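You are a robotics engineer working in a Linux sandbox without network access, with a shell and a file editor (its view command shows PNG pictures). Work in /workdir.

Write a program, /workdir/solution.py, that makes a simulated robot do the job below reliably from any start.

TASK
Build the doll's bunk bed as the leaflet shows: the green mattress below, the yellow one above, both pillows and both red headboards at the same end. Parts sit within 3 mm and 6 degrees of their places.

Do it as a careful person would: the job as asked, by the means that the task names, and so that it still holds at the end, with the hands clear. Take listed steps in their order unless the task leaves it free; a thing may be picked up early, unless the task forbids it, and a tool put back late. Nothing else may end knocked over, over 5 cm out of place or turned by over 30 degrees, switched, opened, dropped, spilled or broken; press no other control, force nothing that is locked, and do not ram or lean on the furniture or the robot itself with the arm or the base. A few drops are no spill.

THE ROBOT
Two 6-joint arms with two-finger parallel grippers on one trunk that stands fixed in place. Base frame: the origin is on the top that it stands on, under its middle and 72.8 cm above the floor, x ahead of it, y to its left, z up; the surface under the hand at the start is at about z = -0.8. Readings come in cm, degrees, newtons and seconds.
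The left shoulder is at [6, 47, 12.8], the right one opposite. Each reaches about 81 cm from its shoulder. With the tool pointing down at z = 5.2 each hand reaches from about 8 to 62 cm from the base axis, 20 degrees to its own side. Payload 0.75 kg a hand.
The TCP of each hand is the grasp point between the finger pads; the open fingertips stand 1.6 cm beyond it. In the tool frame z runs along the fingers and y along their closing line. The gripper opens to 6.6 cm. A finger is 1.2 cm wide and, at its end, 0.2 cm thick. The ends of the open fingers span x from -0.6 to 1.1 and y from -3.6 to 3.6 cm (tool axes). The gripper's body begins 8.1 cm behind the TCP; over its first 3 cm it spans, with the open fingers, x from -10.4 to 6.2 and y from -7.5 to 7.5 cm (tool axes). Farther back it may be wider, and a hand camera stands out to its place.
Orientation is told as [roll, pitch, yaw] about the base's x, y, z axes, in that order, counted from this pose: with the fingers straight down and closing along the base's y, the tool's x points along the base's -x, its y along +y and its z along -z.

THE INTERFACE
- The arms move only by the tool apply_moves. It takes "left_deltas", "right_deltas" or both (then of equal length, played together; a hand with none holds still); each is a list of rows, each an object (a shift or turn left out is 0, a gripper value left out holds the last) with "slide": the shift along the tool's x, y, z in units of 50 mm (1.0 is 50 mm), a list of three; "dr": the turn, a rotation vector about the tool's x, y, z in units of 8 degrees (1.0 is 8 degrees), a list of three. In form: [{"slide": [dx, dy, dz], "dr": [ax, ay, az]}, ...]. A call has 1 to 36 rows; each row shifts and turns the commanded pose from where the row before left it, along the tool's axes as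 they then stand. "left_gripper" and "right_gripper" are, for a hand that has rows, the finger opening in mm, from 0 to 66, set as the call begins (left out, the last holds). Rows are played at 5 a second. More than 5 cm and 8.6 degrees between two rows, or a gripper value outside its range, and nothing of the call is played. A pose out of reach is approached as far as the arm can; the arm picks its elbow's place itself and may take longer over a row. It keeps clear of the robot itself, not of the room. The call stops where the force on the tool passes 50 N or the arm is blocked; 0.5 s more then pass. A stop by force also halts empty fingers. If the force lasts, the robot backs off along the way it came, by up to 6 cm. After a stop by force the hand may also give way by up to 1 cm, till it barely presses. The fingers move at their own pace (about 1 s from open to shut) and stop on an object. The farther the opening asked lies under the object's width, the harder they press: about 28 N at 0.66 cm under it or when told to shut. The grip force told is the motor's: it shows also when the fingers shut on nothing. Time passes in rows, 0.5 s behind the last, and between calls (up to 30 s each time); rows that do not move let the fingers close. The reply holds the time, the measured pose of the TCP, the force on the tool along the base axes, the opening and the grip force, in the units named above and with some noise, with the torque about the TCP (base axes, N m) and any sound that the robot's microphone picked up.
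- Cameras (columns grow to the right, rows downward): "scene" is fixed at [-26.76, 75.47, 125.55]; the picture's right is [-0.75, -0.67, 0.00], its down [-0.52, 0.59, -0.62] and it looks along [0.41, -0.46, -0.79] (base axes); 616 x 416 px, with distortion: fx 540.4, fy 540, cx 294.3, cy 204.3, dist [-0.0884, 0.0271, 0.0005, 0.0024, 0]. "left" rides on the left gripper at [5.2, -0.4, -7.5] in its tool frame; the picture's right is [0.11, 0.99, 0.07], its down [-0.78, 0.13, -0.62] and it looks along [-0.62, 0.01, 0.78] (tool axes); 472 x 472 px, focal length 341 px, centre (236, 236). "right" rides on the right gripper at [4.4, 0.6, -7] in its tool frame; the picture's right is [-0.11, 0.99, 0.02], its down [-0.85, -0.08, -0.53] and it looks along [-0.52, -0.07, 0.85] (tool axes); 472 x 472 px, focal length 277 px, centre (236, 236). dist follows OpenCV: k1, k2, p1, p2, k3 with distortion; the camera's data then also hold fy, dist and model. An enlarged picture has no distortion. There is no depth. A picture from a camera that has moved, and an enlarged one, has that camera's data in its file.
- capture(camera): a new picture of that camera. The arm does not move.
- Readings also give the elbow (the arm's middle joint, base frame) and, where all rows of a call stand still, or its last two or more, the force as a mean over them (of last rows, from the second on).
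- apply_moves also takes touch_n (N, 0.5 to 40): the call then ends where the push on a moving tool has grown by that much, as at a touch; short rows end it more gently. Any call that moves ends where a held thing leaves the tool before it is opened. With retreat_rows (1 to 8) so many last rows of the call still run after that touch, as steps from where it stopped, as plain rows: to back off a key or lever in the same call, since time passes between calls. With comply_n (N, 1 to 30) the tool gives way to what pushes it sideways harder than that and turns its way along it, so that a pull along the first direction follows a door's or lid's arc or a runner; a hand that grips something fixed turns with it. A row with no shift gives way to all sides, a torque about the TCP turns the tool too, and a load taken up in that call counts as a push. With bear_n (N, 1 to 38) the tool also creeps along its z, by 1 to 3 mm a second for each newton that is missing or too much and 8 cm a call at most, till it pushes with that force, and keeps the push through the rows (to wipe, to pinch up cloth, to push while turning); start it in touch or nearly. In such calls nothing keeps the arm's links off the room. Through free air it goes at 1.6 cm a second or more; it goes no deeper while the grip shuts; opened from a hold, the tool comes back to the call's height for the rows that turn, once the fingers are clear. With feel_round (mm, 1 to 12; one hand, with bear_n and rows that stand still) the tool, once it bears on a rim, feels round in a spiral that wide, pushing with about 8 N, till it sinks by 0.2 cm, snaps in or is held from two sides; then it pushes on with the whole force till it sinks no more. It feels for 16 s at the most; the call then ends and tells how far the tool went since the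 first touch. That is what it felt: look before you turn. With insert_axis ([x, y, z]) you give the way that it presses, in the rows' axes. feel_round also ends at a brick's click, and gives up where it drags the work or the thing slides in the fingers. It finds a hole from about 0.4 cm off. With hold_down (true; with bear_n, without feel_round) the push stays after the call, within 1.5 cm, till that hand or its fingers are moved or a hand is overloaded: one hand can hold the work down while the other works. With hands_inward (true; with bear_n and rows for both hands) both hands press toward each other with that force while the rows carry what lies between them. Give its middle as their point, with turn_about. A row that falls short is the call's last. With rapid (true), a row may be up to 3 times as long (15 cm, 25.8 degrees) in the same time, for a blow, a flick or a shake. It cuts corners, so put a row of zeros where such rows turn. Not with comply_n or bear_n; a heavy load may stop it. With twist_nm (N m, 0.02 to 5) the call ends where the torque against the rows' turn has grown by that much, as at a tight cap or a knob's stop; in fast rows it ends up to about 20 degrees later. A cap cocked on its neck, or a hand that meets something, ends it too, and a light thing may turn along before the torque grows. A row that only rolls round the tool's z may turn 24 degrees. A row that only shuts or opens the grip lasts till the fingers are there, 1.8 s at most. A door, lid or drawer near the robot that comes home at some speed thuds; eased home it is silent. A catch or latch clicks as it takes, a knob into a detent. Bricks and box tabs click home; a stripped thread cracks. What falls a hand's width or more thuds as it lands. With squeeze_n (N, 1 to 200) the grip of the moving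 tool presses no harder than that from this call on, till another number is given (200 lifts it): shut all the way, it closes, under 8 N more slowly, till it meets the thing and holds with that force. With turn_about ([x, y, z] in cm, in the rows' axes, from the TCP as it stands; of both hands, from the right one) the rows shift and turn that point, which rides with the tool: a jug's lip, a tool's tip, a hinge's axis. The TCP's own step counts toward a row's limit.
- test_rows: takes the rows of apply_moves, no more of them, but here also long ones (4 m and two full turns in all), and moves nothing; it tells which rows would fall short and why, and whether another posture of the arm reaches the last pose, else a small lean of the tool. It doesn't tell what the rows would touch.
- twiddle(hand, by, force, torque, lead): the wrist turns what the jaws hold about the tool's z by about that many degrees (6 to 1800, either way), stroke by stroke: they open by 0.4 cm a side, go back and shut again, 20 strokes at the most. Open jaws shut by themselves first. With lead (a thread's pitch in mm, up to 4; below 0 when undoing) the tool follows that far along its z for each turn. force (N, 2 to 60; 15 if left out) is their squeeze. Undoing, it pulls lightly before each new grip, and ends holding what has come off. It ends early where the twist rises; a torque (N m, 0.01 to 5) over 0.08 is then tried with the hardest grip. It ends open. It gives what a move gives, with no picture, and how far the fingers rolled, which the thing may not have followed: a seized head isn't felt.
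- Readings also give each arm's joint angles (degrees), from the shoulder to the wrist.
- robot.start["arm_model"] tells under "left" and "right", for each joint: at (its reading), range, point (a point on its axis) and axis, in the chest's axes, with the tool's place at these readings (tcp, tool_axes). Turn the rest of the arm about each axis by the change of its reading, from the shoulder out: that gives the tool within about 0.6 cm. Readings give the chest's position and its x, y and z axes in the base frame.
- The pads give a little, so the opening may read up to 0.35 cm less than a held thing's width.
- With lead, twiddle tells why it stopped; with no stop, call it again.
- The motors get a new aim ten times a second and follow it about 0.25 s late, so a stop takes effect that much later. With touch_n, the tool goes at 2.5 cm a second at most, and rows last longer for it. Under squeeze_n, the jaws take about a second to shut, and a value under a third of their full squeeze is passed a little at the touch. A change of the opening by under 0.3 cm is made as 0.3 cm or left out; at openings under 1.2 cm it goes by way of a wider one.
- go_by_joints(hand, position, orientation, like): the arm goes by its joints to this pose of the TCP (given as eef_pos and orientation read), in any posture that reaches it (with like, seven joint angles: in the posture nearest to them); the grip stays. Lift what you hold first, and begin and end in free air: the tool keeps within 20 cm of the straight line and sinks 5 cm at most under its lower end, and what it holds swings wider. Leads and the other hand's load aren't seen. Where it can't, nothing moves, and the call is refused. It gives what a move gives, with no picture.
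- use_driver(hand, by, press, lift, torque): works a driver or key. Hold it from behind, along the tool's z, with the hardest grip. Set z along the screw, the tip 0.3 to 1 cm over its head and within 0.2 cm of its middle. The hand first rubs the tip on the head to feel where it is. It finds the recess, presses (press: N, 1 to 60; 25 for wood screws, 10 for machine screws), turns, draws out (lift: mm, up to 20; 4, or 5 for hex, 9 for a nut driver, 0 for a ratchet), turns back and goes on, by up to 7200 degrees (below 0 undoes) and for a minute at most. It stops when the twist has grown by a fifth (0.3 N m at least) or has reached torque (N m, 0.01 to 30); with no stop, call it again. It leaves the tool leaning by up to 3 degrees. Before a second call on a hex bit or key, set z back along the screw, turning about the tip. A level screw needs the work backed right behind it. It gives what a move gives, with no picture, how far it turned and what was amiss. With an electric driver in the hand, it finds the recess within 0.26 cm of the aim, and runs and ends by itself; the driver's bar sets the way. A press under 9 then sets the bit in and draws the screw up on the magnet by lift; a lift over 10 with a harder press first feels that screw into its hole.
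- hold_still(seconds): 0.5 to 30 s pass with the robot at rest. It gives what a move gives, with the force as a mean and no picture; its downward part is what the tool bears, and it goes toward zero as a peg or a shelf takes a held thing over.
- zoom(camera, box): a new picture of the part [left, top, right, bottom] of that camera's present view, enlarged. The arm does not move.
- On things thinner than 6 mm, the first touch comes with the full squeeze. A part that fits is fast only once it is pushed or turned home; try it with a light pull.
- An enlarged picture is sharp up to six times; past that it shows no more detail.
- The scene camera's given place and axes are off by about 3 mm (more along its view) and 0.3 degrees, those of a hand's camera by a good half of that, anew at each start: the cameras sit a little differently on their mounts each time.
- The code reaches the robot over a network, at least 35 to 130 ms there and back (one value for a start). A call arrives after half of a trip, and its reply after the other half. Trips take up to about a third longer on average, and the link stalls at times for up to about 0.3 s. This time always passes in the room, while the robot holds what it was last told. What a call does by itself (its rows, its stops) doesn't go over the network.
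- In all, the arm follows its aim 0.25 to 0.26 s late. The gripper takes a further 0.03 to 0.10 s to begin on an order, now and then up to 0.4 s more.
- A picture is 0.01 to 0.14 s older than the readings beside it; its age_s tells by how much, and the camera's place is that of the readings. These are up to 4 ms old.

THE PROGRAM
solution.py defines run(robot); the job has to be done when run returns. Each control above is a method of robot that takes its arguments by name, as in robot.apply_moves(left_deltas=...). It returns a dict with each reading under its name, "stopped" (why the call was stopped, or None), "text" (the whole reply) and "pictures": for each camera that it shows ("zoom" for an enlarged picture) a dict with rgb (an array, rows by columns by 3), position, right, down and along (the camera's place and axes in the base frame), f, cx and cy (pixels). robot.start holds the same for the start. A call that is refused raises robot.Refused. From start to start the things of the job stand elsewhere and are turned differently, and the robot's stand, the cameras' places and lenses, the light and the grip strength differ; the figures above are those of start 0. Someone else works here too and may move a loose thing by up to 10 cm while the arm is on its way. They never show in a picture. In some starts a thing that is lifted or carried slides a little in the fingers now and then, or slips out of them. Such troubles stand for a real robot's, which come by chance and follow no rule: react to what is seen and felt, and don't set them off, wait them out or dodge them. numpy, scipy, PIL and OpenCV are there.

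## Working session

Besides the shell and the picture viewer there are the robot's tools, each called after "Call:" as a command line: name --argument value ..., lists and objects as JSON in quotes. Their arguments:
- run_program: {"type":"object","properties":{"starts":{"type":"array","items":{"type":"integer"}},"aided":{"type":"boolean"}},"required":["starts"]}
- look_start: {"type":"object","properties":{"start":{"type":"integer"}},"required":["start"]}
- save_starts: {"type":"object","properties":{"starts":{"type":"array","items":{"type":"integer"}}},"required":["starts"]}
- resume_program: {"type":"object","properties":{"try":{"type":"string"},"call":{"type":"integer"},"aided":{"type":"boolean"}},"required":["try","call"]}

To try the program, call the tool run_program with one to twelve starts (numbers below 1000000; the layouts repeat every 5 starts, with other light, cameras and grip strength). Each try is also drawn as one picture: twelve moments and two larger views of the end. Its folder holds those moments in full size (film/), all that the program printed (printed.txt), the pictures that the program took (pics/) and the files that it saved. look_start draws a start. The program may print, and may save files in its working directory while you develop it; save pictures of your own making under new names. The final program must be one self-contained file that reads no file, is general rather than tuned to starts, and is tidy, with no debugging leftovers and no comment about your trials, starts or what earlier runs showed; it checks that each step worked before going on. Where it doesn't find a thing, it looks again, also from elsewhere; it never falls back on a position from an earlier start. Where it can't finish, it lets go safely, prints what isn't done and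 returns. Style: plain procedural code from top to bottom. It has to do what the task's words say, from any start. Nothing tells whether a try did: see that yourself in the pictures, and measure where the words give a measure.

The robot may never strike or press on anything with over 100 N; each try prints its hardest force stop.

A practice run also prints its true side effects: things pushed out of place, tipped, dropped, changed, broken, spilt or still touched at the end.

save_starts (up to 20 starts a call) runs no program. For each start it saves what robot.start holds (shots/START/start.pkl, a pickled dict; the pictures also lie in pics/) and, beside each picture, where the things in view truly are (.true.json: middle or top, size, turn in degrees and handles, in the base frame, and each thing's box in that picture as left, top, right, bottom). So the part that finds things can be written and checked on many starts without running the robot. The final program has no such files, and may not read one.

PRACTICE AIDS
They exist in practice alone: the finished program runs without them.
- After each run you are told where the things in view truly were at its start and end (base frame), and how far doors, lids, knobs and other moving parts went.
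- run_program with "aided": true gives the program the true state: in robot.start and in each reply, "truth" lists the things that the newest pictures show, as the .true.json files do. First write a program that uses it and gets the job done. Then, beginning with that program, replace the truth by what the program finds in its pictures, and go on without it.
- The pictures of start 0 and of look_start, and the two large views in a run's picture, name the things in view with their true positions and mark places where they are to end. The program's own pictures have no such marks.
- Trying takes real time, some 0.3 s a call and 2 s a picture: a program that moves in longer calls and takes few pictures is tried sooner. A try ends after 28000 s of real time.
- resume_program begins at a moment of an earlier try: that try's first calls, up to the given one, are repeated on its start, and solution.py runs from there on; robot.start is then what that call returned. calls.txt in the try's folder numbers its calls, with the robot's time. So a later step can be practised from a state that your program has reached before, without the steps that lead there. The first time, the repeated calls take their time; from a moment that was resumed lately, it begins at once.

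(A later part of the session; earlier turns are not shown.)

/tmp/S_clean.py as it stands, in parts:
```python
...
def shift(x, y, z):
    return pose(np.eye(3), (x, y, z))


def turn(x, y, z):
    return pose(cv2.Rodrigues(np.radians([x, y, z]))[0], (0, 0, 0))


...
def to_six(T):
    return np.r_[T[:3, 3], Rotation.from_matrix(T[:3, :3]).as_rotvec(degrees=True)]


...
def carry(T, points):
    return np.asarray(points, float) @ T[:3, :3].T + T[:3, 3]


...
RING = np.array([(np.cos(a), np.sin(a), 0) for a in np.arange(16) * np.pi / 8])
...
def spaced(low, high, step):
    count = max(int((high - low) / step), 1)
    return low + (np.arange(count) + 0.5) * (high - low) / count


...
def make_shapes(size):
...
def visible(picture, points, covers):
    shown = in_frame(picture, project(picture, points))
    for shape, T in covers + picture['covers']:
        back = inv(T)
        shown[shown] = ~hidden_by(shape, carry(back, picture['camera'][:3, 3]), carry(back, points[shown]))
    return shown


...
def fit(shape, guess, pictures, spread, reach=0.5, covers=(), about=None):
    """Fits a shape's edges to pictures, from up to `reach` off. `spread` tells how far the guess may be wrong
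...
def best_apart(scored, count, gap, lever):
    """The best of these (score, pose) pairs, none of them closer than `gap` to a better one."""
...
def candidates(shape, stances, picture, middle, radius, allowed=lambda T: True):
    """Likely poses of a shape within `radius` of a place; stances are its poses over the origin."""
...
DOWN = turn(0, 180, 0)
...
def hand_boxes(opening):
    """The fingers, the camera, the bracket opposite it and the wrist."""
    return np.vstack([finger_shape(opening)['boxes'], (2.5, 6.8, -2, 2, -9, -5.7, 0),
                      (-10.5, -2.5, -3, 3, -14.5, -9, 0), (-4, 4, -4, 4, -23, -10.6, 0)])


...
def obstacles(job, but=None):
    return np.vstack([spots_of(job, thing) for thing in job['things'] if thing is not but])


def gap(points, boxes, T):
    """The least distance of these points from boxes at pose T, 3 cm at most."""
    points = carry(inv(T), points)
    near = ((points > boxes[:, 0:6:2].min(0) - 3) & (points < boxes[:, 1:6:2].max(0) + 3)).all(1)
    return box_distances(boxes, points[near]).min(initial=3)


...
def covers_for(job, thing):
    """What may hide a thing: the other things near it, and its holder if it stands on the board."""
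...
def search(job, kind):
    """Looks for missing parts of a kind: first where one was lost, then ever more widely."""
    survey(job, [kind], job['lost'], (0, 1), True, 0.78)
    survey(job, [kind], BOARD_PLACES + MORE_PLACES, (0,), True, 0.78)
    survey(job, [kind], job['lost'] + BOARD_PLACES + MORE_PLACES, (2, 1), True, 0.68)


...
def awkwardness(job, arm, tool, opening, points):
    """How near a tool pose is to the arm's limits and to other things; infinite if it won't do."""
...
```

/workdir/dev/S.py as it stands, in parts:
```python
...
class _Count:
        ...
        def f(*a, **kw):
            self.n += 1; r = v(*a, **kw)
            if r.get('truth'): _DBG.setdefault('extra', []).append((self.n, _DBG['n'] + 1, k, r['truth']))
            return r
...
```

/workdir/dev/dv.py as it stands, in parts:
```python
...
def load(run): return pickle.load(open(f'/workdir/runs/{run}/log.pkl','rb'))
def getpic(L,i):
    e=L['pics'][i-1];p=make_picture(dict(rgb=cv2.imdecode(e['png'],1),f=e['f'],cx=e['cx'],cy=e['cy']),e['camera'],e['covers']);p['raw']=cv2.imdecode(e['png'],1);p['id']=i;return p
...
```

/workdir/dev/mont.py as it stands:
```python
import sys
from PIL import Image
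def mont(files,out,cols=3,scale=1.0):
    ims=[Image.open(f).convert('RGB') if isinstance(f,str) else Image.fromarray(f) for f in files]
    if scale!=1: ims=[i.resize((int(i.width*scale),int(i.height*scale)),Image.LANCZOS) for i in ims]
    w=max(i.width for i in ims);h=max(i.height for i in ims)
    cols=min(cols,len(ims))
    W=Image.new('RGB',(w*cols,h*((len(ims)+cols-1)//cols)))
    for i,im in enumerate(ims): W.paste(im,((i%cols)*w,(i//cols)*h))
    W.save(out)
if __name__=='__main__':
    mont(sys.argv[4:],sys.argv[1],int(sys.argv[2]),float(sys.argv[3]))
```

View /workdir/pics/m.png

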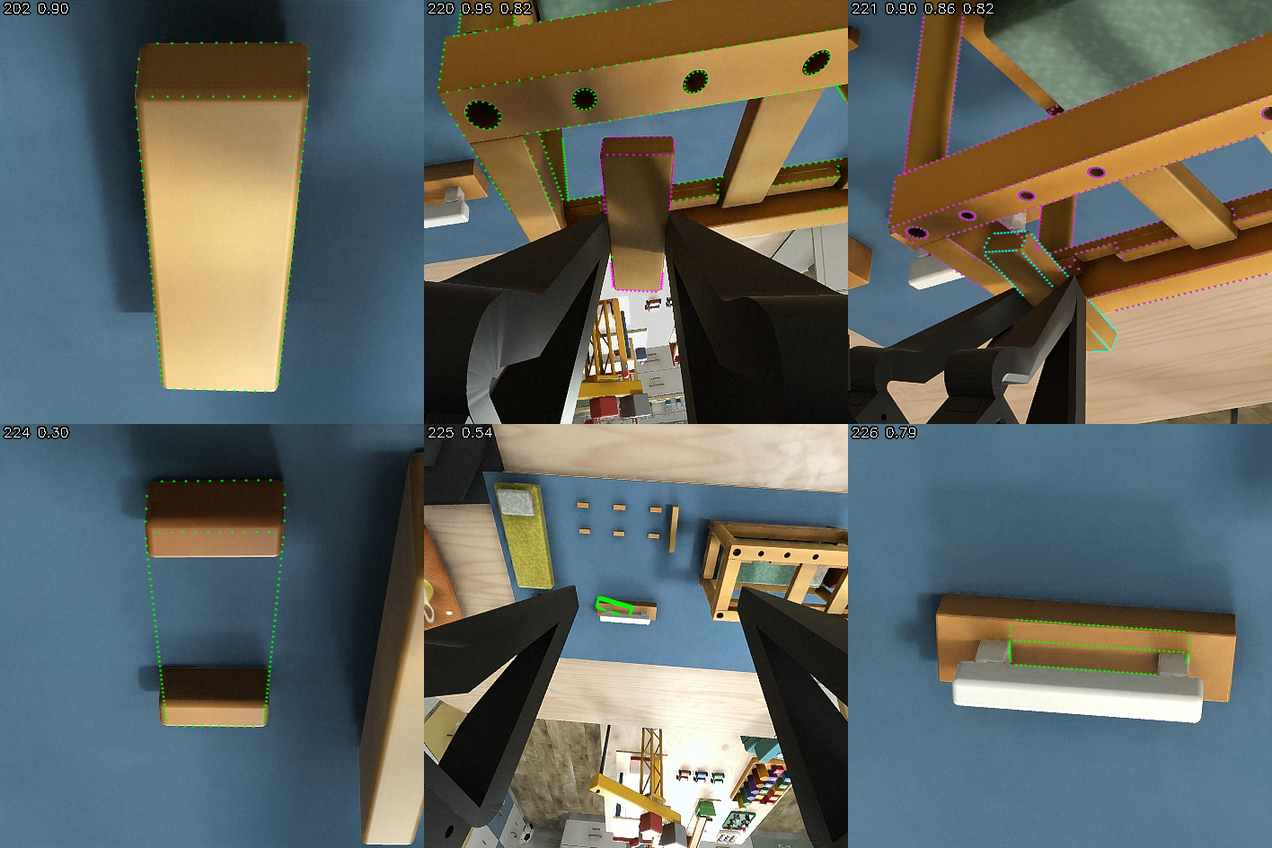

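```bash
cd /workdir && cat > /tmp/t61.py <<'E'
import sys,os; sys.path.insert(0,'/workdir/dev'); os.chdir('/workdir/dev')
from dv import *
run='037_start61'; L=load(run)
job=pickle.load(open(f'/workdir/runs/{run}/state478.pkl','rb'))[1]; job['shapes']=make_shapes(job['size'])
th=[t for t in job['things'] if t['kind']=='slat' and not t['seated']][0]; arm=job['arms']['right']
pts=obstacles(job,th)
ms=[m for m in L['moves'] if norm(m['tool'][:3,3]-(20,-16.6,2.5))<.6]
for m in ms:
    t=m['tool']; print(to_six(inv(DOWN)@t)[3:],awkwardness(job,arm,t,2.4,pts),[round(gap(pts,b[None],t),2) for b in hand_boxes(2.4)[-6:]],[round(gap(pts,b[None],m['T']),2) for b in hand_boxes(2.4)[-6:]])
E
python3 /tmp/t61.py; awk '/STEP \(.upper/{f=1} /STEP \(.slat/{f=0} f' runs/037_start61/log.txt | cut -c1-200 | head -42;  awk '/STEP \(.green/{f=1} /STEP \(.post/{f=0} f' runs/037_start62/log.txt | cut -c1-200 | head -22; grep -E "spot ladder" runs/037_start65/log.txt; awk '/STEP \(.ladder/{f=1} f' runs/037_start65/log.txt | grep -v "   move" | cut -c1-200 | head -30
```

```text
[  1.89 -17.69   4.39] inf [np.float64(3.0), np.float64(3.0), np.float64(-0.0), np.float64(3.0), np.float64(3.0), np.float64(3.0)] [np.float64(2.14), np.float64(3.0), np.float64(0.34), np.float64(3.0), np.float64(3.0), np.float64(3.0)]
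[518/61] STEP ('upper frame', 'lower frame', (0, 0, 9.2)) call 259
[523/61]     move l [21.8 7.1 27.5] [21.8 13.3 27.5] [6.4 13.3 27.5] miss [0.04 0.06 0] [-0.1 -0.2 0.2] F [-1.9, -5.0, 2.3] t 421.5
[526/62] plan upper frame (0.83, 'left', 'lean', -5) [-43 -57 89 7 62 -125]
[531/62]     move l [37.4 20.6 27.5] [37.4 20.6 6] miss [0.06 -0.04 -0.05] [-0.1 -0.3 0.4] F [1.8, -1.7, 1.7] t 430.1
[532/62]   look True #132:0.79,0.79,0.52 [-0.12 0.09 -0.21 0.22 0.09 -0.07]
[533/62]     move l [37.5 20.8 4.8] miss [-0.05 0 -0.03] [0.1 0.2 0.1] F [1.9, -1.9, 3.0] t 431.6
[535/62]     move l [37.5 21 2.3] miss [0.02 0 0.03] [0.1 0.1 0] F [-0.6, -0.8, 2.4] t 433.8
[537/62]     grip 0 1.9 33.1
[545/62]     grip 4.3 4.26 0.1
[547/62]     move l [37.5 20.8 5.7] miss [0.02 -0.01 0.07] [0.1 0.2 -0.3] F [1.4, -1.0, -4.1] t 444.9
[548/62]     grip 6.6 6.56 0.1
[548/62] PICK upper frame False 6.56
[548/62] STEP ('upper frame', 'lower frame', (0, 0, 9.2)) call 277
[554/62]     move l [37.4 20.7 27.5] [6.4 13.3 27.5] miss [0.03 0.1 0.11] [0 0 0] F [-1.6, -5.7, 3.3] t 454.6
[556/62] plan upper frame (0.83, 'left', 'lean', -5) [-43 -56 89 8 61 -125]
[562/62]     move l [37.5 20.7 27.6] [37.5 20.7 5.8] miss [0.09 0 -0.02] [0 -0.3 0.3] F [0.9, -0.3, 2.8] t 463.3
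[564/63] FORGET upper frame [33.97 21.21 1.94]
[564/63]   look False #137:0.27,0.23,0.24,0.07,0.24 [0 0 0 0 0 0]
[564/63] PICK upper frame False 6.56
[564/63] STEP ('upper frame', 'lower frame', (0, 0, 9.2)) call 284
[570/63]     move l [37.6 20.7 27.5] [6.4 13.3 27.5] miss [-0.04 0.09 0.18] [0 0.1 -0.2] F [-2.0, -5.7, 3.7] t 471.9
[576/64]     move l [6.4 13.4 30] [30.7 21.4 30] miss [-0.05 0.04 -0.07] [0 -0.1 -0.1] F [-5.8, 4.5, -5.6] t 476.9
[585/69] spot upper frame #143:0.37,0.27,0.32,0.85,0.52 -> [34.3 21.1 2.1 0.5 -0.5 -95.7]
[585/70] plan upper frame (0.83, 'left', 'lean', -5) [-43 -57 89 8 61 -125]
[591/70]     move l [37.7 20.6 30] [37.7 20.6 6] miss [-0.02 0.04 0.11] [-0.2 0.2 0.4] F [0.8, -0.9, 3.0] t 489.6
[591/70]   look True #144:0.81,0.81,0.54 [-0.04 0.02 -0.15 -0.48 0.3 0.07]
[592/70]     move l [37.8 20.8 4.8] miss [-0.07 0.12 -0.08] [0.1 0 -0.2] F [-1.0, -0.6, 2.2] t 491.1
[594/70]     move l [37.8 21 2.3] miss [0 -0.05 -0.02] [0.1 0 -0.5] F [0.7, -1.6, 2.6] t 493.3
[598/70]     grip 0 1.3 32.9
[601/70]     move l [37.8 21 5.8] miss [-0.05 0.05 -0.11] [0 0.1 -0.4] F [0.1, 0.3, -5.9] t 497.9
[601/70] PICK upper frame True 1.3
[615/70]     move l [37.8 21 16] [20.8 -0.9 16] miss [-0.1 -0.06 -0.03] [0.2 0.2 0] F [-2.6, 7.9, -3.3] t 509.0
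[618/70]   meas True 1.3 #146:69,0.92 n1:0.85 d [0.1 0 -0.1 0.1 -0.1 0.1] off [0.04 0.06 3.73 0.46 -0.11 -0.22] reg [0.04 0.03 -0.07]
[620/70]     move l [20.8 -1.1 15.9] [20.8 -1.1 14.1] miss [-0.02 0 -0.07] [0.1 0.1 -0.1] F [0.9, -1.0, 2.1] t 511.9
[623/71]   meas True 1.3 #150:95,0.92 n1:0.88 d [0 0 0 0 0.2 -0.1] off [-0.01 0 1.86 0.14 -0.26 0.02] reg [0.03 0.02 -0.04]
[627/71]     move l [20.8 -1.1 15.6] [20.8 -1.1 13.7] miss [0.02 0.02 -0.12] [0 -0.1 0] F [0.5, -2.1, 1.5] t 515.1
[632/71]     move l [20.8 -1.1 12] miss [0.01 -0.03 0.3] [0 0.1 0.1] F [3.4, -10.2, 2.6] t 518.1
[632/71]   ease True draws 2 [0.03 -0.02 1.39] [0.08 0 0.26] end [-0.02 0 0.04]
[636/71]   meas True 1.3 #154:94,0.92 n1:0.83 d [0 0 -0.1 0 -0.1 0] off [0 -0.02 0.08 0.13 0.07 -0.09] reg [0.03 0.07 -0.07]
[648/71]     grip 3.74 3.74 0.0
[650/71]     move l [20.8 -0.8 15.7] miss [0.11 -0.05 -0.01] [0.1 -0.1 0.1] F [0.1, -0.4, -3.9] t 528.3
[651/71]     grip 6.6 6.59 0.1
[212/43] STEP ('green mattress', 'lower frame', (0, 0, -0.8)) call 68
[212/44] plan green mattress (0.67, 'left', 'lean', -5) [-52 -84 126 -9 44 45]
[217/44]     move l [21.2 25 30.3] [21.2 25 6.4] miss [0.1 -0.08 -0.08] [-0.1 0 -0.2] F [0.2, 0.2, 3.2] t 182.7
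[217/44]   look True #38:0.95,0.95,0.70 [0.02 -0.03 -0.12 0.36 0.49 0.05]
[218/44]     move l [21.3 25 5.3] miss [0.14 -0.09 -0.08] [0.2 0 0] F [0.0, 0.0, 4.1] t 184.2
[220/44]     move l [21.3 24.8 2.8] miss [0.06 -0.04 0] [-0.1 0.2 0] F [0.9, -0.9, 4.2] t 186.4
[222/44] !! stopped in row 2 (left hand): the held thing left the tool; the commanded pose is now the measured one ['t: 188.0', "left joints allow a turn about the tool's z of: [130.0, -220.0]", 'stop
[222/44] !! stopped in row 2 (left hand): the held thing left the tool; the commanded pose is now the measured one ['t: 188.6', "left joints allow a turn about the tool's z of: [130.0, -220.0]", 'stop
[222/44]     grip 5.16 4.45 8.0
[228/44]     grip 6.6 6.58 0.1
[231/44]     move l [21.4 25 6.2] miss [-0.11 0.11 -0.17] [0.4 0.3 0.4] F [-0.9, 0.3, -5.7] t 197.7
[231/44] PICK green mattress False 6.58
[231/44] STEP ('green mattress', 'lower frame', (0, 0, -0.8)) call 81
[231/44] plan green mattress (0.68, 'left', 'lean', -5) [-51 -84 127 -10 44 46]
[232/44]     move l [21.3 25.1 6.3] miss [-0.03 0.13 -0.14] [0.5 0.1 0] F [0.2, -0.5, -4.6] t 199.2
[233/44]   look True #39:0.95,0.95,0.72 [-0.07 -0.05 0.01 0.05 0 0.09]
[234/44]     move l [21.3 24.9 5.3] miss [-0.11 0.01 -0.05] [0.1 -0.2 -0.1] F [1.1, -0.7, 4.9] t 200.7
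[235/44]     move l [21.3 24.7 2.8] miss [-0.02 -0.05 0.11] [0 0.1 0] F [1.5, -0.6, 3.7] t 202.9
[237/44] !! stopped in row 2 (left hand): the held thing left the tool; the commanded pose is now the measured one ['t: 204.5', "left joints allow a turn about the tool's z of: [130.0, -220.0]", 'stop
[238/44]     grip 5.16 5.18 3.7
[241/44]     move l [21.3 24.6 6.3] miss [-0.02 0.12 -0.23] [0.5 0.4 0.1] F [-0.7, 0.0, -6.1] t 208.3
[241/44] PICK green mattress True 5.18
[186/39] spot ladder #23:0.15,0.18,0.18,0.38,0.45 ->
[232/53] spot ladder #30:0.22,0.21,0.20,0.76,0.62 -> [40.4 -29.5 11.6 -2 0.8 -33.8]
[1169/122] spot ladder #273:0.64,0.44,0.64,0.76,0.64 ->
[1193/135] spot ladder #275:0.09,0.17,0.16,0.09,0.23 -> [38.8 -26.9 11.6 2.2 2.9 95.7]
[1132/107] STEP ('ladder', 'upper frame', (-4.5, 4.78, 0)) call 578
[1132/107] plan ladder (1.59, 'right', 'lean', -5) [28 -68 81 -2 82 151]
[1141/108] FORGET ladder [40.43 -29.48 11.64]
[1141/108]   look False #271:0.11,0.05,0.02,0.03,0.04 [0 0 0 0 0 0]
[1141/108] PICK ladder False 6.6
[1141/108] STEP ('ladder', 'upper frame', (-4.5, 4.78, 0)) call 581
[1169/122] spot ladder #273:0.64,0.44,0.64,0.76,0.64 ->
[1193/135] spot ladder #275:0.09,0.17,0.16,0.09,0.23 -> [38.8 -26.9 11.6 2.2 2.9 95.7]
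[1193/135] plan ladder (1.36, 'right', 'lean', -5) [31 -72 88 0 73 25]
[1198/135]   look True #276:0.91,0.91,0.84 [-0.03 0.04 0.03 0.06 -0.22 0.12]
[1202/135]     grip 0 3.35 33.1
[1205/135] PICK ladder True 3.35
[1216/136]   meas True 3.35 #278:89,0.90 n1:0.87 d [0 -0.1 0 -0.4 -0.2 -0.1] off [-0.12 2.61 3.5 1.85 -0.35 0.27] reg [-0.05 -0.01 0.03]
[1221/136]   meas True 3.35 #282:84,0.84 n1:0.85 d [0 0 0 0.1 0 -0.1] off [0.02 0.05 1.88 1.85 0.12 -0.05] reg [-0.06 0.01 0.01]
[1241/136]   ease True draws 4 [0.04 -0.02 1.42] [0.07 -0.02 0.51] end [0.05 -0.03 0.42]
[1244/137]   meas True 3.35 #286:70,0.82 n1:0.62 d [0 0 -0.2 0.1 -0.1 0] off [0.03 0 0.6 1.47 -0.78 -0.19] reg [-0.02 0.01 0.02]
[1257/140]   meas True 3.35 #290:85,0.84 n29:0.85 d [0 0 0.5 0 0.1 0] off [0 -0.03 1.33 1.78 -0.1 0.07] reg [-0.03 0.02 0.01]
[1288/140]   ease True draws 7 [-0.02 0.02 1.41] [-0.03 0.05 0.49] end [-0.04 0.05 0.06]
[1291/140]   meas True 3.35 #294:70,0.85 n1:0.82 d [0 0 0 0 0 0] off [0.01 0.02 0.07 1.76 -0.24 0.33] reg [-0.03 0.02 0.02]
[1307/141]     grip 4.18 4.15 0.0
[1311/141]     grip 6.6 6.6 0.0
[1313/141] SEAT ladder True #298:0.87,0.80,0.79 [0 0.01 0 -0.51 -0.03 -0.08]
```

```bash
cd /workdir && awk '/STEP \(.upper/{f=1} /STEP \(.slat/{f=0} f' runs/036_start52/log.txt | cut -c1-200 | head -22; for r in runs/03[67]_* runs/029_*; do awk '/STEP \(.upper/{f=1} /STEP \(.slat/{f=0} f && /grip 0/{printf "%s ", $4}' $r/log.txt; echo -n "| "; done; python3 dev/dv.py 037_start61 3 0.9 132 137 144 && cp pics/m.png pics/m1.png;  python3 dev/dv.py 037_start65 3 0.9 21 23 29 30 272 273
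```

```text
[517/59] STEP ('upper frame', 'lower frame', (0, 0, 9.2)) call 262
[520/59]     move l [21.3 9.3 27.7] [7.9 15.2 27.7] miss [-0.04 -0.03 -0.14] [0.2 0 0] F [-0.8, -7.4, 3.3] t 445.8
[523/59] plan upper frame (0.77, 'left', 'lean', -5) [-36 -62 97 0 58 -117]
[528/60]     move l [36.8 24.4 27.6] [36.8 24.4 6.3] miss [0.05 -0.01 0.16] [0 0.1 -0.1] F [1.6, -0.1, 3.0] t 454.5
[530/60]   look True #127:0.21,0.26,0.13,0.16,0.22 [-0.15 0.09 -0.2 -0.12 0.08 -0.12]
[531/60]     move l [36.9 24.6 5.1] miss [-0.04 0.01 -0.01] [-0.1 0.3 -0.1] F [1.0, -1.4, 3.5] t 456.8
[532/60]     move l [36.9 24.8 2.6] miss [0 -0.03 -0.09] [-0.1 -0.2 0.2] F [2.3, -1.5, 2.4] t 459.0
[534/60]     grip 0 1.94 32.4
[541/60]     grip 4.34 4.28 0.0
[543/60]     move l [36.9 24.5 6] miss [-0.03 0.07 -0.07] [0 0.2 0.1] F [-0.2, 0.5, -4.6] t 470.4
[544/60]     grip 6.6 6.6 0.0
[544/60] PICK upper frame False 6.6
[544/60] STEP ('upper frame', 'lower frame', (0, 0, 9.2)) call 280
[549/60]     move l [36.9 24.5 27.7] [7.9 15.2 27.7] miss [-0.01 -0.02 -0.02] [-0.1 0.2 0.3] F [-1.4, -5.5, 3.9] t 480.3
[552/61] plan upper frame (0.77, 'left', 'lean', -5) [-36 -62 97 0 58 -117]
[557/61]     move l [36.9 24.5 27.7] [36.9 24.5 6.1] miss [0.19 -0.1 0.16] [0.1 -0.1 0] F [1.4, -1.1, 2.3] t 489.1
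[558/61]   look True #132:0.76,0.76,0.49 [0.07 0.39 0.02 0.13 -0.07 0.2]
[559/61]     move l [37.3 24.5 5.1] miss [-0.07 -0.05 -0.04] [-0.2 -0.1 0.3] F [0.7, -0.9, 3.1] t 490.7
[560/61]     move l [37.3 24.7 2.6] miss [-0.06 0.1 -0.06] [-0.1 -0.1 -0.2] F [2.0, -1.3, 3.6] t 492.9
[562/61]     grip 0 1.33 33.1
[565/61]     move l [37.3 24.8 6.1] miss [-0.09 0.14 -0.27] [0.1 0.5 -0.1] F [-0.9, 1.1, -6.4] t 497.3
[565/61] PICK upper frame True 1.33
1.3 | 1.94 1.33 | 1.29 | 1.26 | 1.3 | 1.32 | 1.28 | 1.33 | 1.25 | 1.9 1.3 | 1.34 | 1.27 | 1.3 | 1.27 | 1.32 | 1.32 | | 1.31 | 1.28 | 1.3 | 1.27 | 1.29 | 
```

View /workdir/pics/m1.png

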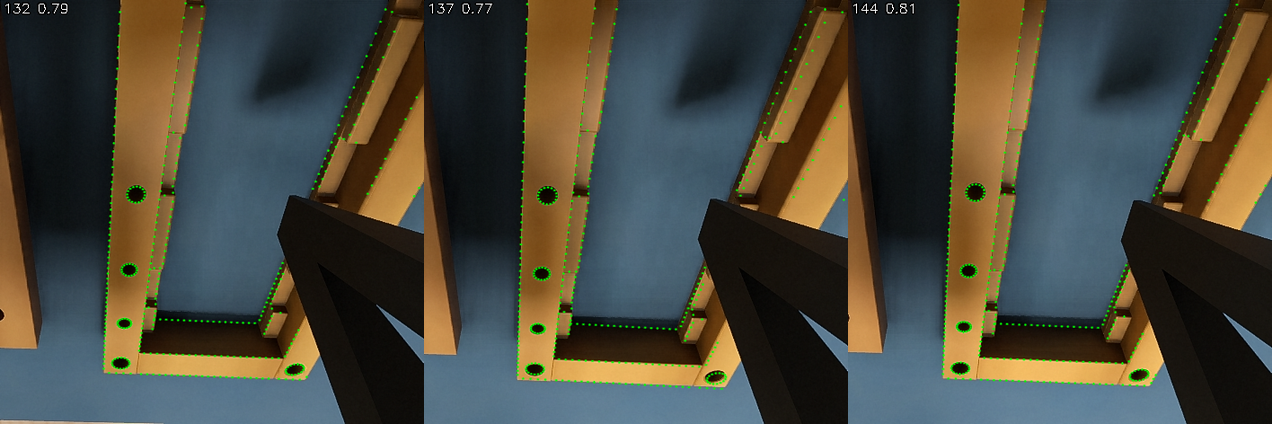

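View /workdir/pics/m.png

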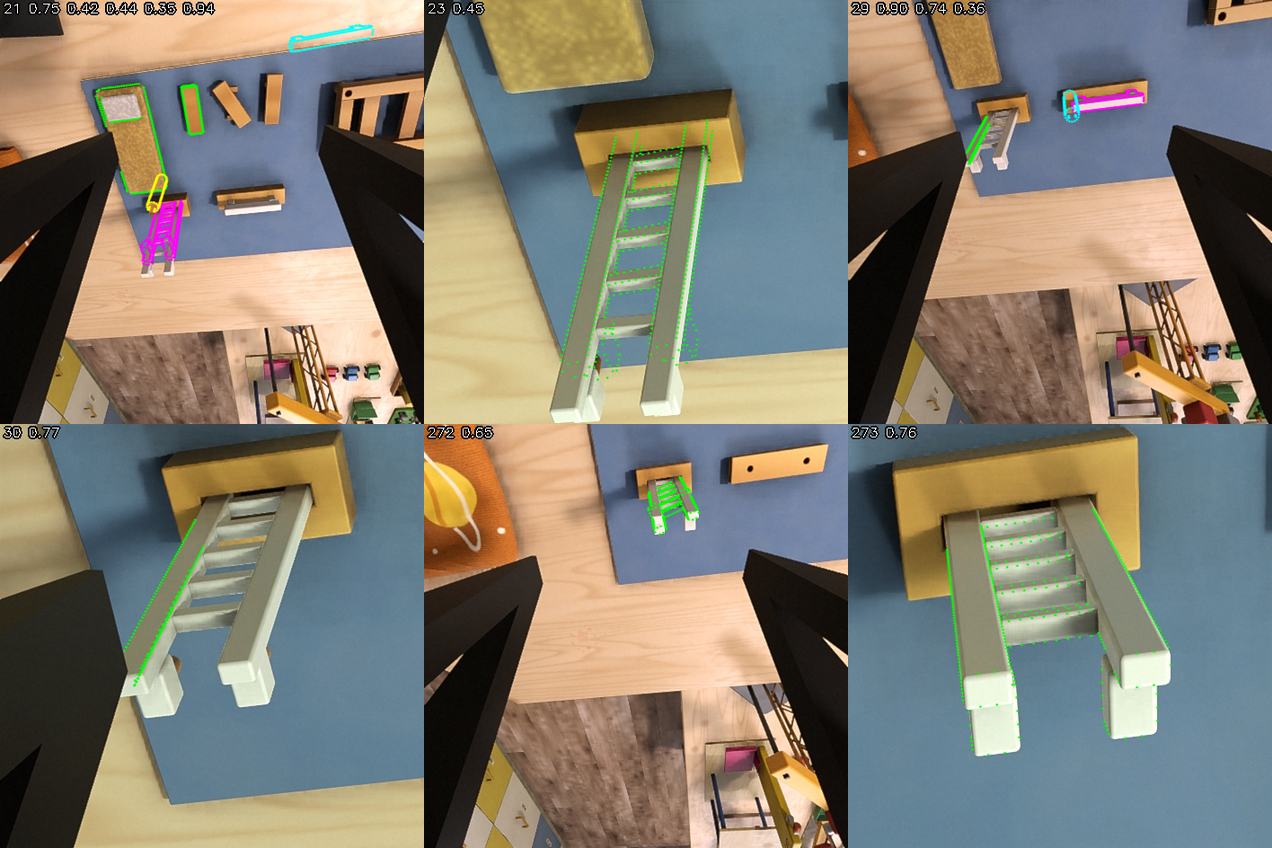

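```bash
cd /workdir; cd dev; python3 tfind.py ladder 037_start65 037_start60 036_start51 036_start55 037_start62 2>&1 | cut -c1-200; cd ..; python3 dev/dv.py 037_start61 2 1.6 132 144
```

```text
start65 ladd 21 3.0s 55/56 54/71 51/59 49/80 47/40 46/57 45/47 44/54 43/32
start60 ladd 21 3.3s 56/48 *54/80 47/52 42/54 37/55 37/21 34/44 34/22 33/46
start60 ladd 31 3.0s *53/79 43/49 43/40 42/32 40/21 36/34 35/29 34/31 33/42
start51 ladd 21 3.2s 54/54 53/52 49/45 45/35 45/57 44/37 43/69 42/0 42/0
start51 ladd 28 2.9s 44/72 31/0 30/0 30/0 30/47 30/22 30/21 29/41 29/29
start55 ladd 21 3.5s *58/72 57/53 48/61 47/51 42/36 39/62 39/28 36/45 35/42
start55 ladd 33 3.2s 63/36 55/37 *54/80 53/21 52/23 51/36 49/42 48/37 47/46
start62 ladd 21 2.9s *56/85 55/51 53/30 52/41 52/34 51/22 51/25 50/12 48/53
start62 ladd 29 3.2s *41/45 40/0 40/0 40/0 38/0 37/0 37/0 37/0 36/0
```

View /workdir/pics/m.png

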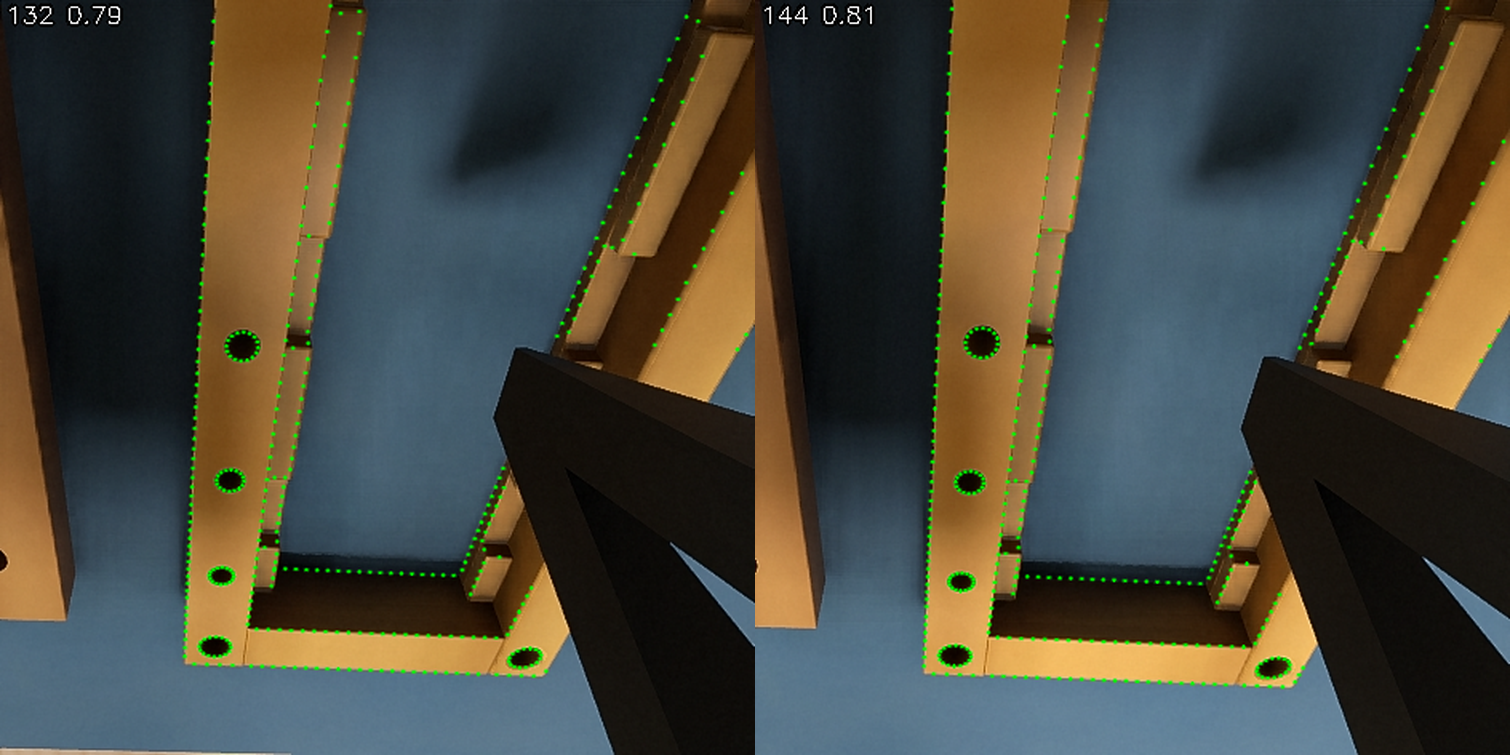

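```bash
cd /workdir/dev && cat > ladcases.py <<'E'
from dv import *
import glob,re
out=[]
for d in sorted(glob.glob('/workdir/runs/02[79]_*')+glob.glob('/workdir/runs/03[67]_*')):
    run=d.split('/')[-1]; L=load(run); job=L['job']
    lad=[t for t in job['things'] if t['kind']=='ladder' and 'origin' in t]
    if not lad: continue
    U=lad[0]['origin']; fs=[a['f'] for a in job['arms'].values()]
    for e in L['pics'][18:]:
        if any(f['about'] is not None for f in e['fits']): break
        if min(abs(e['f']-f) for f in fs)<1 and e['camera'][2,3]>27 and not any(f['spread'][2]==3 for f in e['fits']):
            p=getpic(L,e['id'])
            if visible(p,carry(U,job['shapes']['ladder']['spots']),[]).mean()>.8: out.append(dict(run=run,U=U,size=job['size'],board=job['board'],pics=[dict(e,fits=[])],id=e['id']))
pickle.dump(out,open('/tmp/ladcases.pkl','wb')); print(len(out))
for c in out: print(c['run'],c['id'],c['U'][:3,3],round((c['U'][2,3]-c['board'])/c['size'],2),np.degrees(c['U'][2,:2]))
E
python3 ladcases.py
```

```text
48
027_start40 21 [ 38.74 -26.96  11.77] 12.45 [0.06 2.83]
027_start40 27 [ 38.74 -26.96  11.77] 12.45 [0.06 2.83]
027_start41 21 [ 32.35 -33.07  12.24] 12.6 [-0.29  1.99]
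027_start41 28 [ 32.35 -33.07  12.24] 12.6 [-0.29  1.99]
027_start42 21 [ 35.39 -30.48  12.66] 12.5 [-0.18  3.01]
027_start42 29 [ 35.39 -30.48  12.66] 12.5 [-0.18  3.01]
027_start45 21 [ 38.77 -26.98  11.61] 12.4 [-0.06  3.07]
027_start45 28 [ 38.77 -26.98  11.61] 12.4 [-0.06  3.07]
029_start47 21 [ 35.76 -30.45  12.62] 12.51 [-0.2   4.51]
029_start47 29 [ 35.76 -30.45  12.62] 12.51 [-0.2   4.51]
029_start48 21 [ 31.28 -30.16  12.42] 12.44 [-0.19  2.57]
029_start48 29 [ 31.28 -30.16  12.42] 12.44 [-0.19  2.57]
029_start49 21 [ 36.03 -28.14  12.22] 12.53 [-0.18  2.43]
029_start49 29 [ 36.03 -28.14  12.22] 12.53 [-0.18  2.43]
029_start50 21 [ 38.78 -26.85  11.8 ] 12.53 [-0.04  3.29]
029_start50 33 [ 38.78 -26.85  11.8 ] 12.53 [-0.04  3.29]
029_start53 21 [ 31.6  -30.07  12.37] 12.44 [-0.13  4.  ]
029_start53 28 [ 31.6  -30.07  12.37] 12.44 [-0.13  4.  ]
036_start51 21 [ 32.54 -33.15  12.05] 12.51 [-0.13  3.29]
036_start51 28 [ 32.54 -33.15  12.05] 12.51 [-0.13  3.29]
036_start52 21 [ 35.51 -30.49  12.64] 12.49 [-0.15  3.03]
036_start52 28 [ 35.51 -30.49  12.64] 12.49 [-0.15  3.03]
036_start54 21 [ 35.87 -28.28  12.28] 12.6 [-0.18  2.45]
036_start54 28 [ 35.87 -28.28  12.28] 12.6 [-0.18  2.45]
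036_start55 21 [ 38.68 -26.94  11.66] 12.46 [-0.06  2.65]
036_start55 33 [ 38.68 -26.94  11.66] 12.46 [-0.06  2.65]
036_start56 21 [ 32.51 -33.16  12.16] 12.48 [-0.03  2.89]
036_start56 30 [ 32.51 -33.16  12.16] 12.48 [-0.03  2.89]
036_start57 21 [ 35.41 -30.44  12.71] 12.57 [-0.11  3.14]
036_start57 28 [ 35.41 -30.44  12.71] 12.57 [-0.11  3.14]
036_start58 21 [ 31.58 -30.45  12.25] 12.4 [-0.23  3.48]
036_start58 32 [ 31.58 -30.45  12.25] 12.4 [-0.23  3.48]
036_start59 21 [ 36.07 -28.29  12.28] 12.59 [-0.13  3.44]
036_start59 29 [ 36.07 -28.29  12.28] 12.59 [-0.13  3.44]
037_start60 21 [ 38.76 -26.97  11.6 ] 12.39 [0.09 2.8 ]
037_start60 31 [ 38.76 -26.97  11.6 ] 12.39 [0.09 2.8 ]
037_start62 21 [ 35.44 -30.47  12.49] 12.45 [-0.2   2.55]
037_start62 29 [ 35.44 -30.47  12.49] 12.45 [-0.2   2.55]
037_start63 21 [ 31.22 -30.11  12.42] 12.47 [-0.11  2.4 ]
037_start63 30 [ 31.22 -30.11  12.42] 12.47 [-0.11  2.4 ]
037_start64 21 [ 35.87 -28.26  12.28] 12.54 [-0.1  2.7]
037_start64 28 [ 35.87 -28.26  12.28] 12.54 [-0.1  2.7]
037_start65 21 [ 38.81 -26.93  11.64] 12.39 [-0.04  3.29]
037_start65 29 [ 38.81 -26.93  11.64] 12.39 [-0.04  3.29]
037_start66 21 [ 32.48 -33.17  12.15] 12.52 [0.05 2.46]
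037_start66 29 [ 32.48 -33.17  12.15] 12.52 [0.05 2.46]
037_start67 23 [ 35.38 -30.43  12.55] 12.49 [-0.2   2.51]
037_start67 31 [ 35.38 -30.43  12.55] 12.49 [-0.2   2.51]
```

```bash
cd /workdir/dev && cat > ladeval.py <<'E'
from dv import *
import dv
C=pickle.load(open('/tmp/ladcases.pkl','rb'))[int(sys.argv[1])::2]
def run(name,stands,step,extra):
    rng=np.random.default_rng(0); res=[]; t=time.time()
    for c in C:
        sh=make_shapes(c['size'])['ladder']; p=getpic(c,1); job=dict(size=c['size'],board=c['board'],things=[],shapes={'ladder':sh}); U=c['U']
        st=[]
        for ax in stands:
            s=shift(0,0,c['board']+12.47*c['size'])@turn(ax,0,0); s=shift(*-carry(s,sh['middle'])[:2],0)@s
            st+=[turn(0,0,y+rng.uniform(0,1)*0)@s for y in spaced(0,360,step)]
        cand=candidates(sh,st,p,U[:3,3]+rng.uniform(-3,3,3),9)
        cov=covers_for(job,{'kind':'ladder','pose':U})
        rough=[fit(sh,g,[p],(1,1,.1,1,1,10),.6,cov)[::-1] for _,g in cand]
        if extra:
            rough+=[fit(sh,shift(*s)@g,[p],(1,1,.1,1,1,10),.6,cov)[::-1] for _,g in best_apart(rough,3,1,.8) for s in extra*RING[::4]]
        sp=sh['spots'][::7]; ok=lambda T:norm(carry(T,sp)-carry(U,sp),axis=1).mean()<.5
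        rough.sort(key=lambda a:-a[0]); good=[s for s,T in rough if ok(T)]; bad=[s for s,T in rough if not ok(T)]
        res.append('%d/%d'%(100*max(good,default=0),100*max(bad,default=0)))
    print(name,'%.0fs'%(time.time()-t),' '.join(res),flush=True)
run('old',(2.5,-2.5),20,0)
run('one',(3,),10,0)
run('ring',(2.5,-2.5),20,.7)
E
python3 ladeval.py 0 > /tmp/l0 & python3 ladeval.py 1 > /tmp/l1; wait; cat /tmp/l0 /tmp/l1
```

```text
old 48s 79/64 80/67 68/73 86/68 82/72 61/58 74/65 84/69 80/67 80/80 79/62 78/55 80/64 0/64 80/68 70/66 0/55 73/61 81/62 73/73 86/68 61/66 58/69 80/66
one 48s 78/51 81/58 74/71 85/63 82/68 76/57 79/66 83/59 78/60 79/83 79/60 0/61 80/68 81/50 80/68 82/63 79/54 80/66 81/65 52/76 86/65 81/66 75/55 79/63
ring 56s 79/64 80/68 68/74 86/68 82/72 62/66 74/66 84/69 80/68 80/83 79/66 78/62 80/64 78/64 80/68 70/68 57/59 73/61 81/65 73/76 86/68 61/67 58/69 80/76
old 46s 72/62 76/61 78/64 80/77 79/63 70/62 82/53 50/51 82/70 76/58 69/54 70/57 80/61 66/38 77/81 75/64 82/67 73/63 77/59 79/66 78/90 79/88 72/43 79/58
one 46s 71/61 76/34 78/52 0/67 78/56 68/38 80/63 77/60 82/46 76/45 69/49 70/55 80/61 65/38 76/84 74/39 82/56 75/65 76/57 79/55 79/91 79/63 69/35 79/48
ring 54s 72/62 76/61 78/64 80/77 79/63 70/62 82/53 50/58 82/70 76/58 69/54 70/57 80/61 66/41 77/81 75/64 82/67 73/63 77/59 79/66 78/90 79/88 72/43 79/58
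```

```bash
cd /workdir && cat > dev/ends.py <<'E'
import sys,re,glob
from collections import defaultdict
acc=defaultdict(list)
for pat in sys.argv[1:]:
  for d in sorted(glob.glob(f'/workdir/runs/{pat}*')):
    pend=None
    for l in open(d+'/log.txt'):
        m=re.search(r"STEP \('([^']*)'",l)
        if m: kind=m[1]; pend=None
        m=re.search(r"ease True.*end \[(\S+) (\S+) (\S+)\]",l)
        if m: pend=float(m[3]); continue
        m=re.search(r"meas .* off \[(\S+) (\S+) (\S+) (\S+) (\S+) ",l)
        if m and pend is not None: acc[kind].append((pend,float(m[3]))); pend=None
for k,v in acc.items(): print(k,len(v),' '.join('%g/%g'%a for a in sorted(v) if max(a)>.14))
E
python3 dev/ends.py 027 029 036 037
```

```text
post 92 0.11/0.15 0.11/0.17 0.12/0.16 0.15/0.14 0.16/0.15 0.17/0.05 0.17/0.07 0.2/0.32 0.22/0.21 0.24/0.19 0.78/0.88 1/0.91 1.09/1.17
upper frame 23 0.16/0.18 0.66/0.69 0.68/0.65
slat 76 0.02/0.16 0.02/0.16 0.03/0.15 0.03/0.15 0.03/0.16 0.03/0.16 0.04/0.16 0.04/0.22 0.07/0.15 0.08/0.17 0.34/0.4 0.34/0.45 0.35/0.45 0.35/0.47 0.36/0.48 0.37/0.48 0.37/0.48 0.38/0.46 0.38/0.51 0.4/0.49 0.5/0.57 0.52/0.59 0.53/0.58
guard rail 20 
ladder 21 0.26/0.06 0.42/0.6
```

```bash
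cd /workdir && for r in 029_start50 036_start56; do awk '/STEP \(.upper/{f=1} /STEP \(.slat/{f=0} f' runs/$r/log.txt | grep -E -B1 -A3 "ease" | cut -c1-200; done; awk '/STEP \(.ladder/{f=1} f' runs/037_start65/log.txt | grep -B2 -A6 "ease" | cut -c1-200 | head -12
```

```text
[519/82]     move l [21.8 2 11.8] miss [0.07 -0.02 0.88] [-1 -0.7 0] F [2.7, -7.3, 7.3] t 432.3
[519/82]   ease True draws 3 [0.07 -0.03 1.55] [-0.01 -0.04 0.71] end [-0.07 -0.09 0.66]
[521/83]   bed True #145:0.71 [0.19 -0.1 0 0 0 0.27]
[522/83]   meas True 1.27 #143:95,0.71 n1:0.84 d [0.2 0.1 -0.1 0.4 -3.3 -0.4] off [-0.02 -0.04 0.69 -0.07 4.22 0.12] reg [-0.05 0.13 0.07]
[525/83]     move l [21.9 2.1 14.2] miss [0.06 -0.02 -0.12] [0.3 0.1 0.2] F [1.0, 0.4, -5.8] t 434.8
--
[538/83]     move l [21.9 2.1 11.7] miss [0.03 -0.05 0.29] [-0.2 -0.1 -0.1] F [1.6, -5.6, 0.8] t 443.5
[538/83]   ease True draws 2 [-0.01 0 1.55] [0 0.02 0.32] end [-0.06 -0.03 0.04]
[541/84]   meas True 1.27 #151:93,0.92 n1:0.85 d [0 0 0 0.2 -0.1 0] off [-0.04 -0.02 0.06 0.03 0.14 -0.04] reg [-0.03 0.11 0.07]
[545/84]     grip 3.72 3.67 0.1
[547/84]     move l [21.9 2.2 15.5] miss [0.1 -0.08 0.22] [-0.2 -0.1 -0.2] F [0.6, -1.0, -3.3] t 449.1
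[662/80]     move l [20.3 -1.2 12.1] miss [0.06 -0.06 0.92] [-0.7 -0.1 0] F [3.2, -9.3, 7.3] t 510.8
[662/80]   ease True draws 4 [0.03 -0.06 1.63] [0.06 -0.03 0.82] end [-0.09 -0.08 0.68]
[665/80]   bed True #142:0.77 [-0.02 0.05 0 0 0 -0.75]
[666/81]   meas True 1.3 #140:60,0.77 n1:0.84 d [0.1 0 0 0.1 -3.2 -0.4] off [0.05 -0.11 0.65 -0.18 3.89 1.08] reg [0.03 0.06 0]
[669/81]     move l [20.3 -1.3 14.5] miss [0.15 -0.02 -0.05] [0.2 0.1 0.1] F [-0.3, 1.4, -4.4] t 513.7
--
[681/81]     move l [20.2 -1.3 12.1] miss [0.01 -0.08 0.33] [0 0 0] F [1.4, -8.6, 2.1] t 523.2
[681/81]   ease True draws 2 [-0.03 0 1.4] [0.03 0.01 0.46] end [-0.07 -0.02 0.08]
[685/82]   meas True 1.3 #148:88,0.91 n1:0.85 d [0 0 0 -0.2 -0.2 0] off [-0.02 0.01 0.05 -0.2 0.3 0.12] reg [0.02 0.07 -0.01]
[696/82]     grip 3.75 3.74 0.0
[698/82]     move l [20.2 -1.3 15.9] miss [0.04 0.02 0.1] [0.1 0.1 0.1] F [0.3, 0.2, -3.9] t 534.1
[1232/136]     move r [21.5 -2.1 17.2] [21.5 -2.1 15.4] miss [0.01 0.05 0.03] [0 -0.2 -0.3] F [1.5, 2.7, 3.2] t 921.8
[1241/136]     move r [21.5 -2.1 13.7] miss [0.01 0 0.67] [0.9 -0.2 -0.1] F [2.4, 8.4, 5.6] t 925.0
[1241/136]   ease True draws 4 [0.04 -0.02 1.42] [0.07 -0.02 0.51] end [0.05 -0.03 0.42]
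[1244/137]   meas True 3.35 #286:70,0.82 n1:0.62 d [0 0 -0.2 0.1 -0.1 0] off [0.03 0 0.6 1.47 -0.78 -0.19] reg [-0.02 0.01 0.02]
[1249/137]     move r [21.5 -2 15.9] miss [-0.05 0.02 0] [-0.1 0.2 0.3] F [0.0, 0.8, -4.9] t 927.5
[1252/137]     move r [21.5 -2 17.4] [21.5 -2 15.6] miss [0 -0.02 0.02] [0.1 -0.1 0.1] F [0.0, 1.1, 2.5] t 930.0
[1257/140]   meas True 3.35 #290:85,0.84 n29:0.85 d [0 0 0.5 0 0.1 0] off [0 -0.03 1.33 1.78 -0.1 0.07] reg [-0.03 0.02 0.01]
[1262/140]     move r [21.6 -2 17.6] [21.6 -2 15.7] miss [0.02 -0.05 0.1] [-0.1 -0.2 0.1] F [-0.1, 2.7, 2.8] t 935.9
[1266/140]     move r [21.6 -2 17.6] [21.6 -2 15.7] miss [0.05 0.04 0.07] [-0.1 0 -0.4] F [0.9, 1.2, 3.6] t 938.5
--
[1281/140]     move r [21.6 -2 17.6] [21.6 -2 15.7] miss [-0.02 -0.02 0.03] [0 -0.1 -0.2] F [0.7, 2.4, 2.9] t 948.7
[1288/140]     move r [21.6 -2 14.1] miss [-0.05 -0.06 0.31] [0.2 0 0.5] F [2.8, 10.1, 3.0] t 951.9
```

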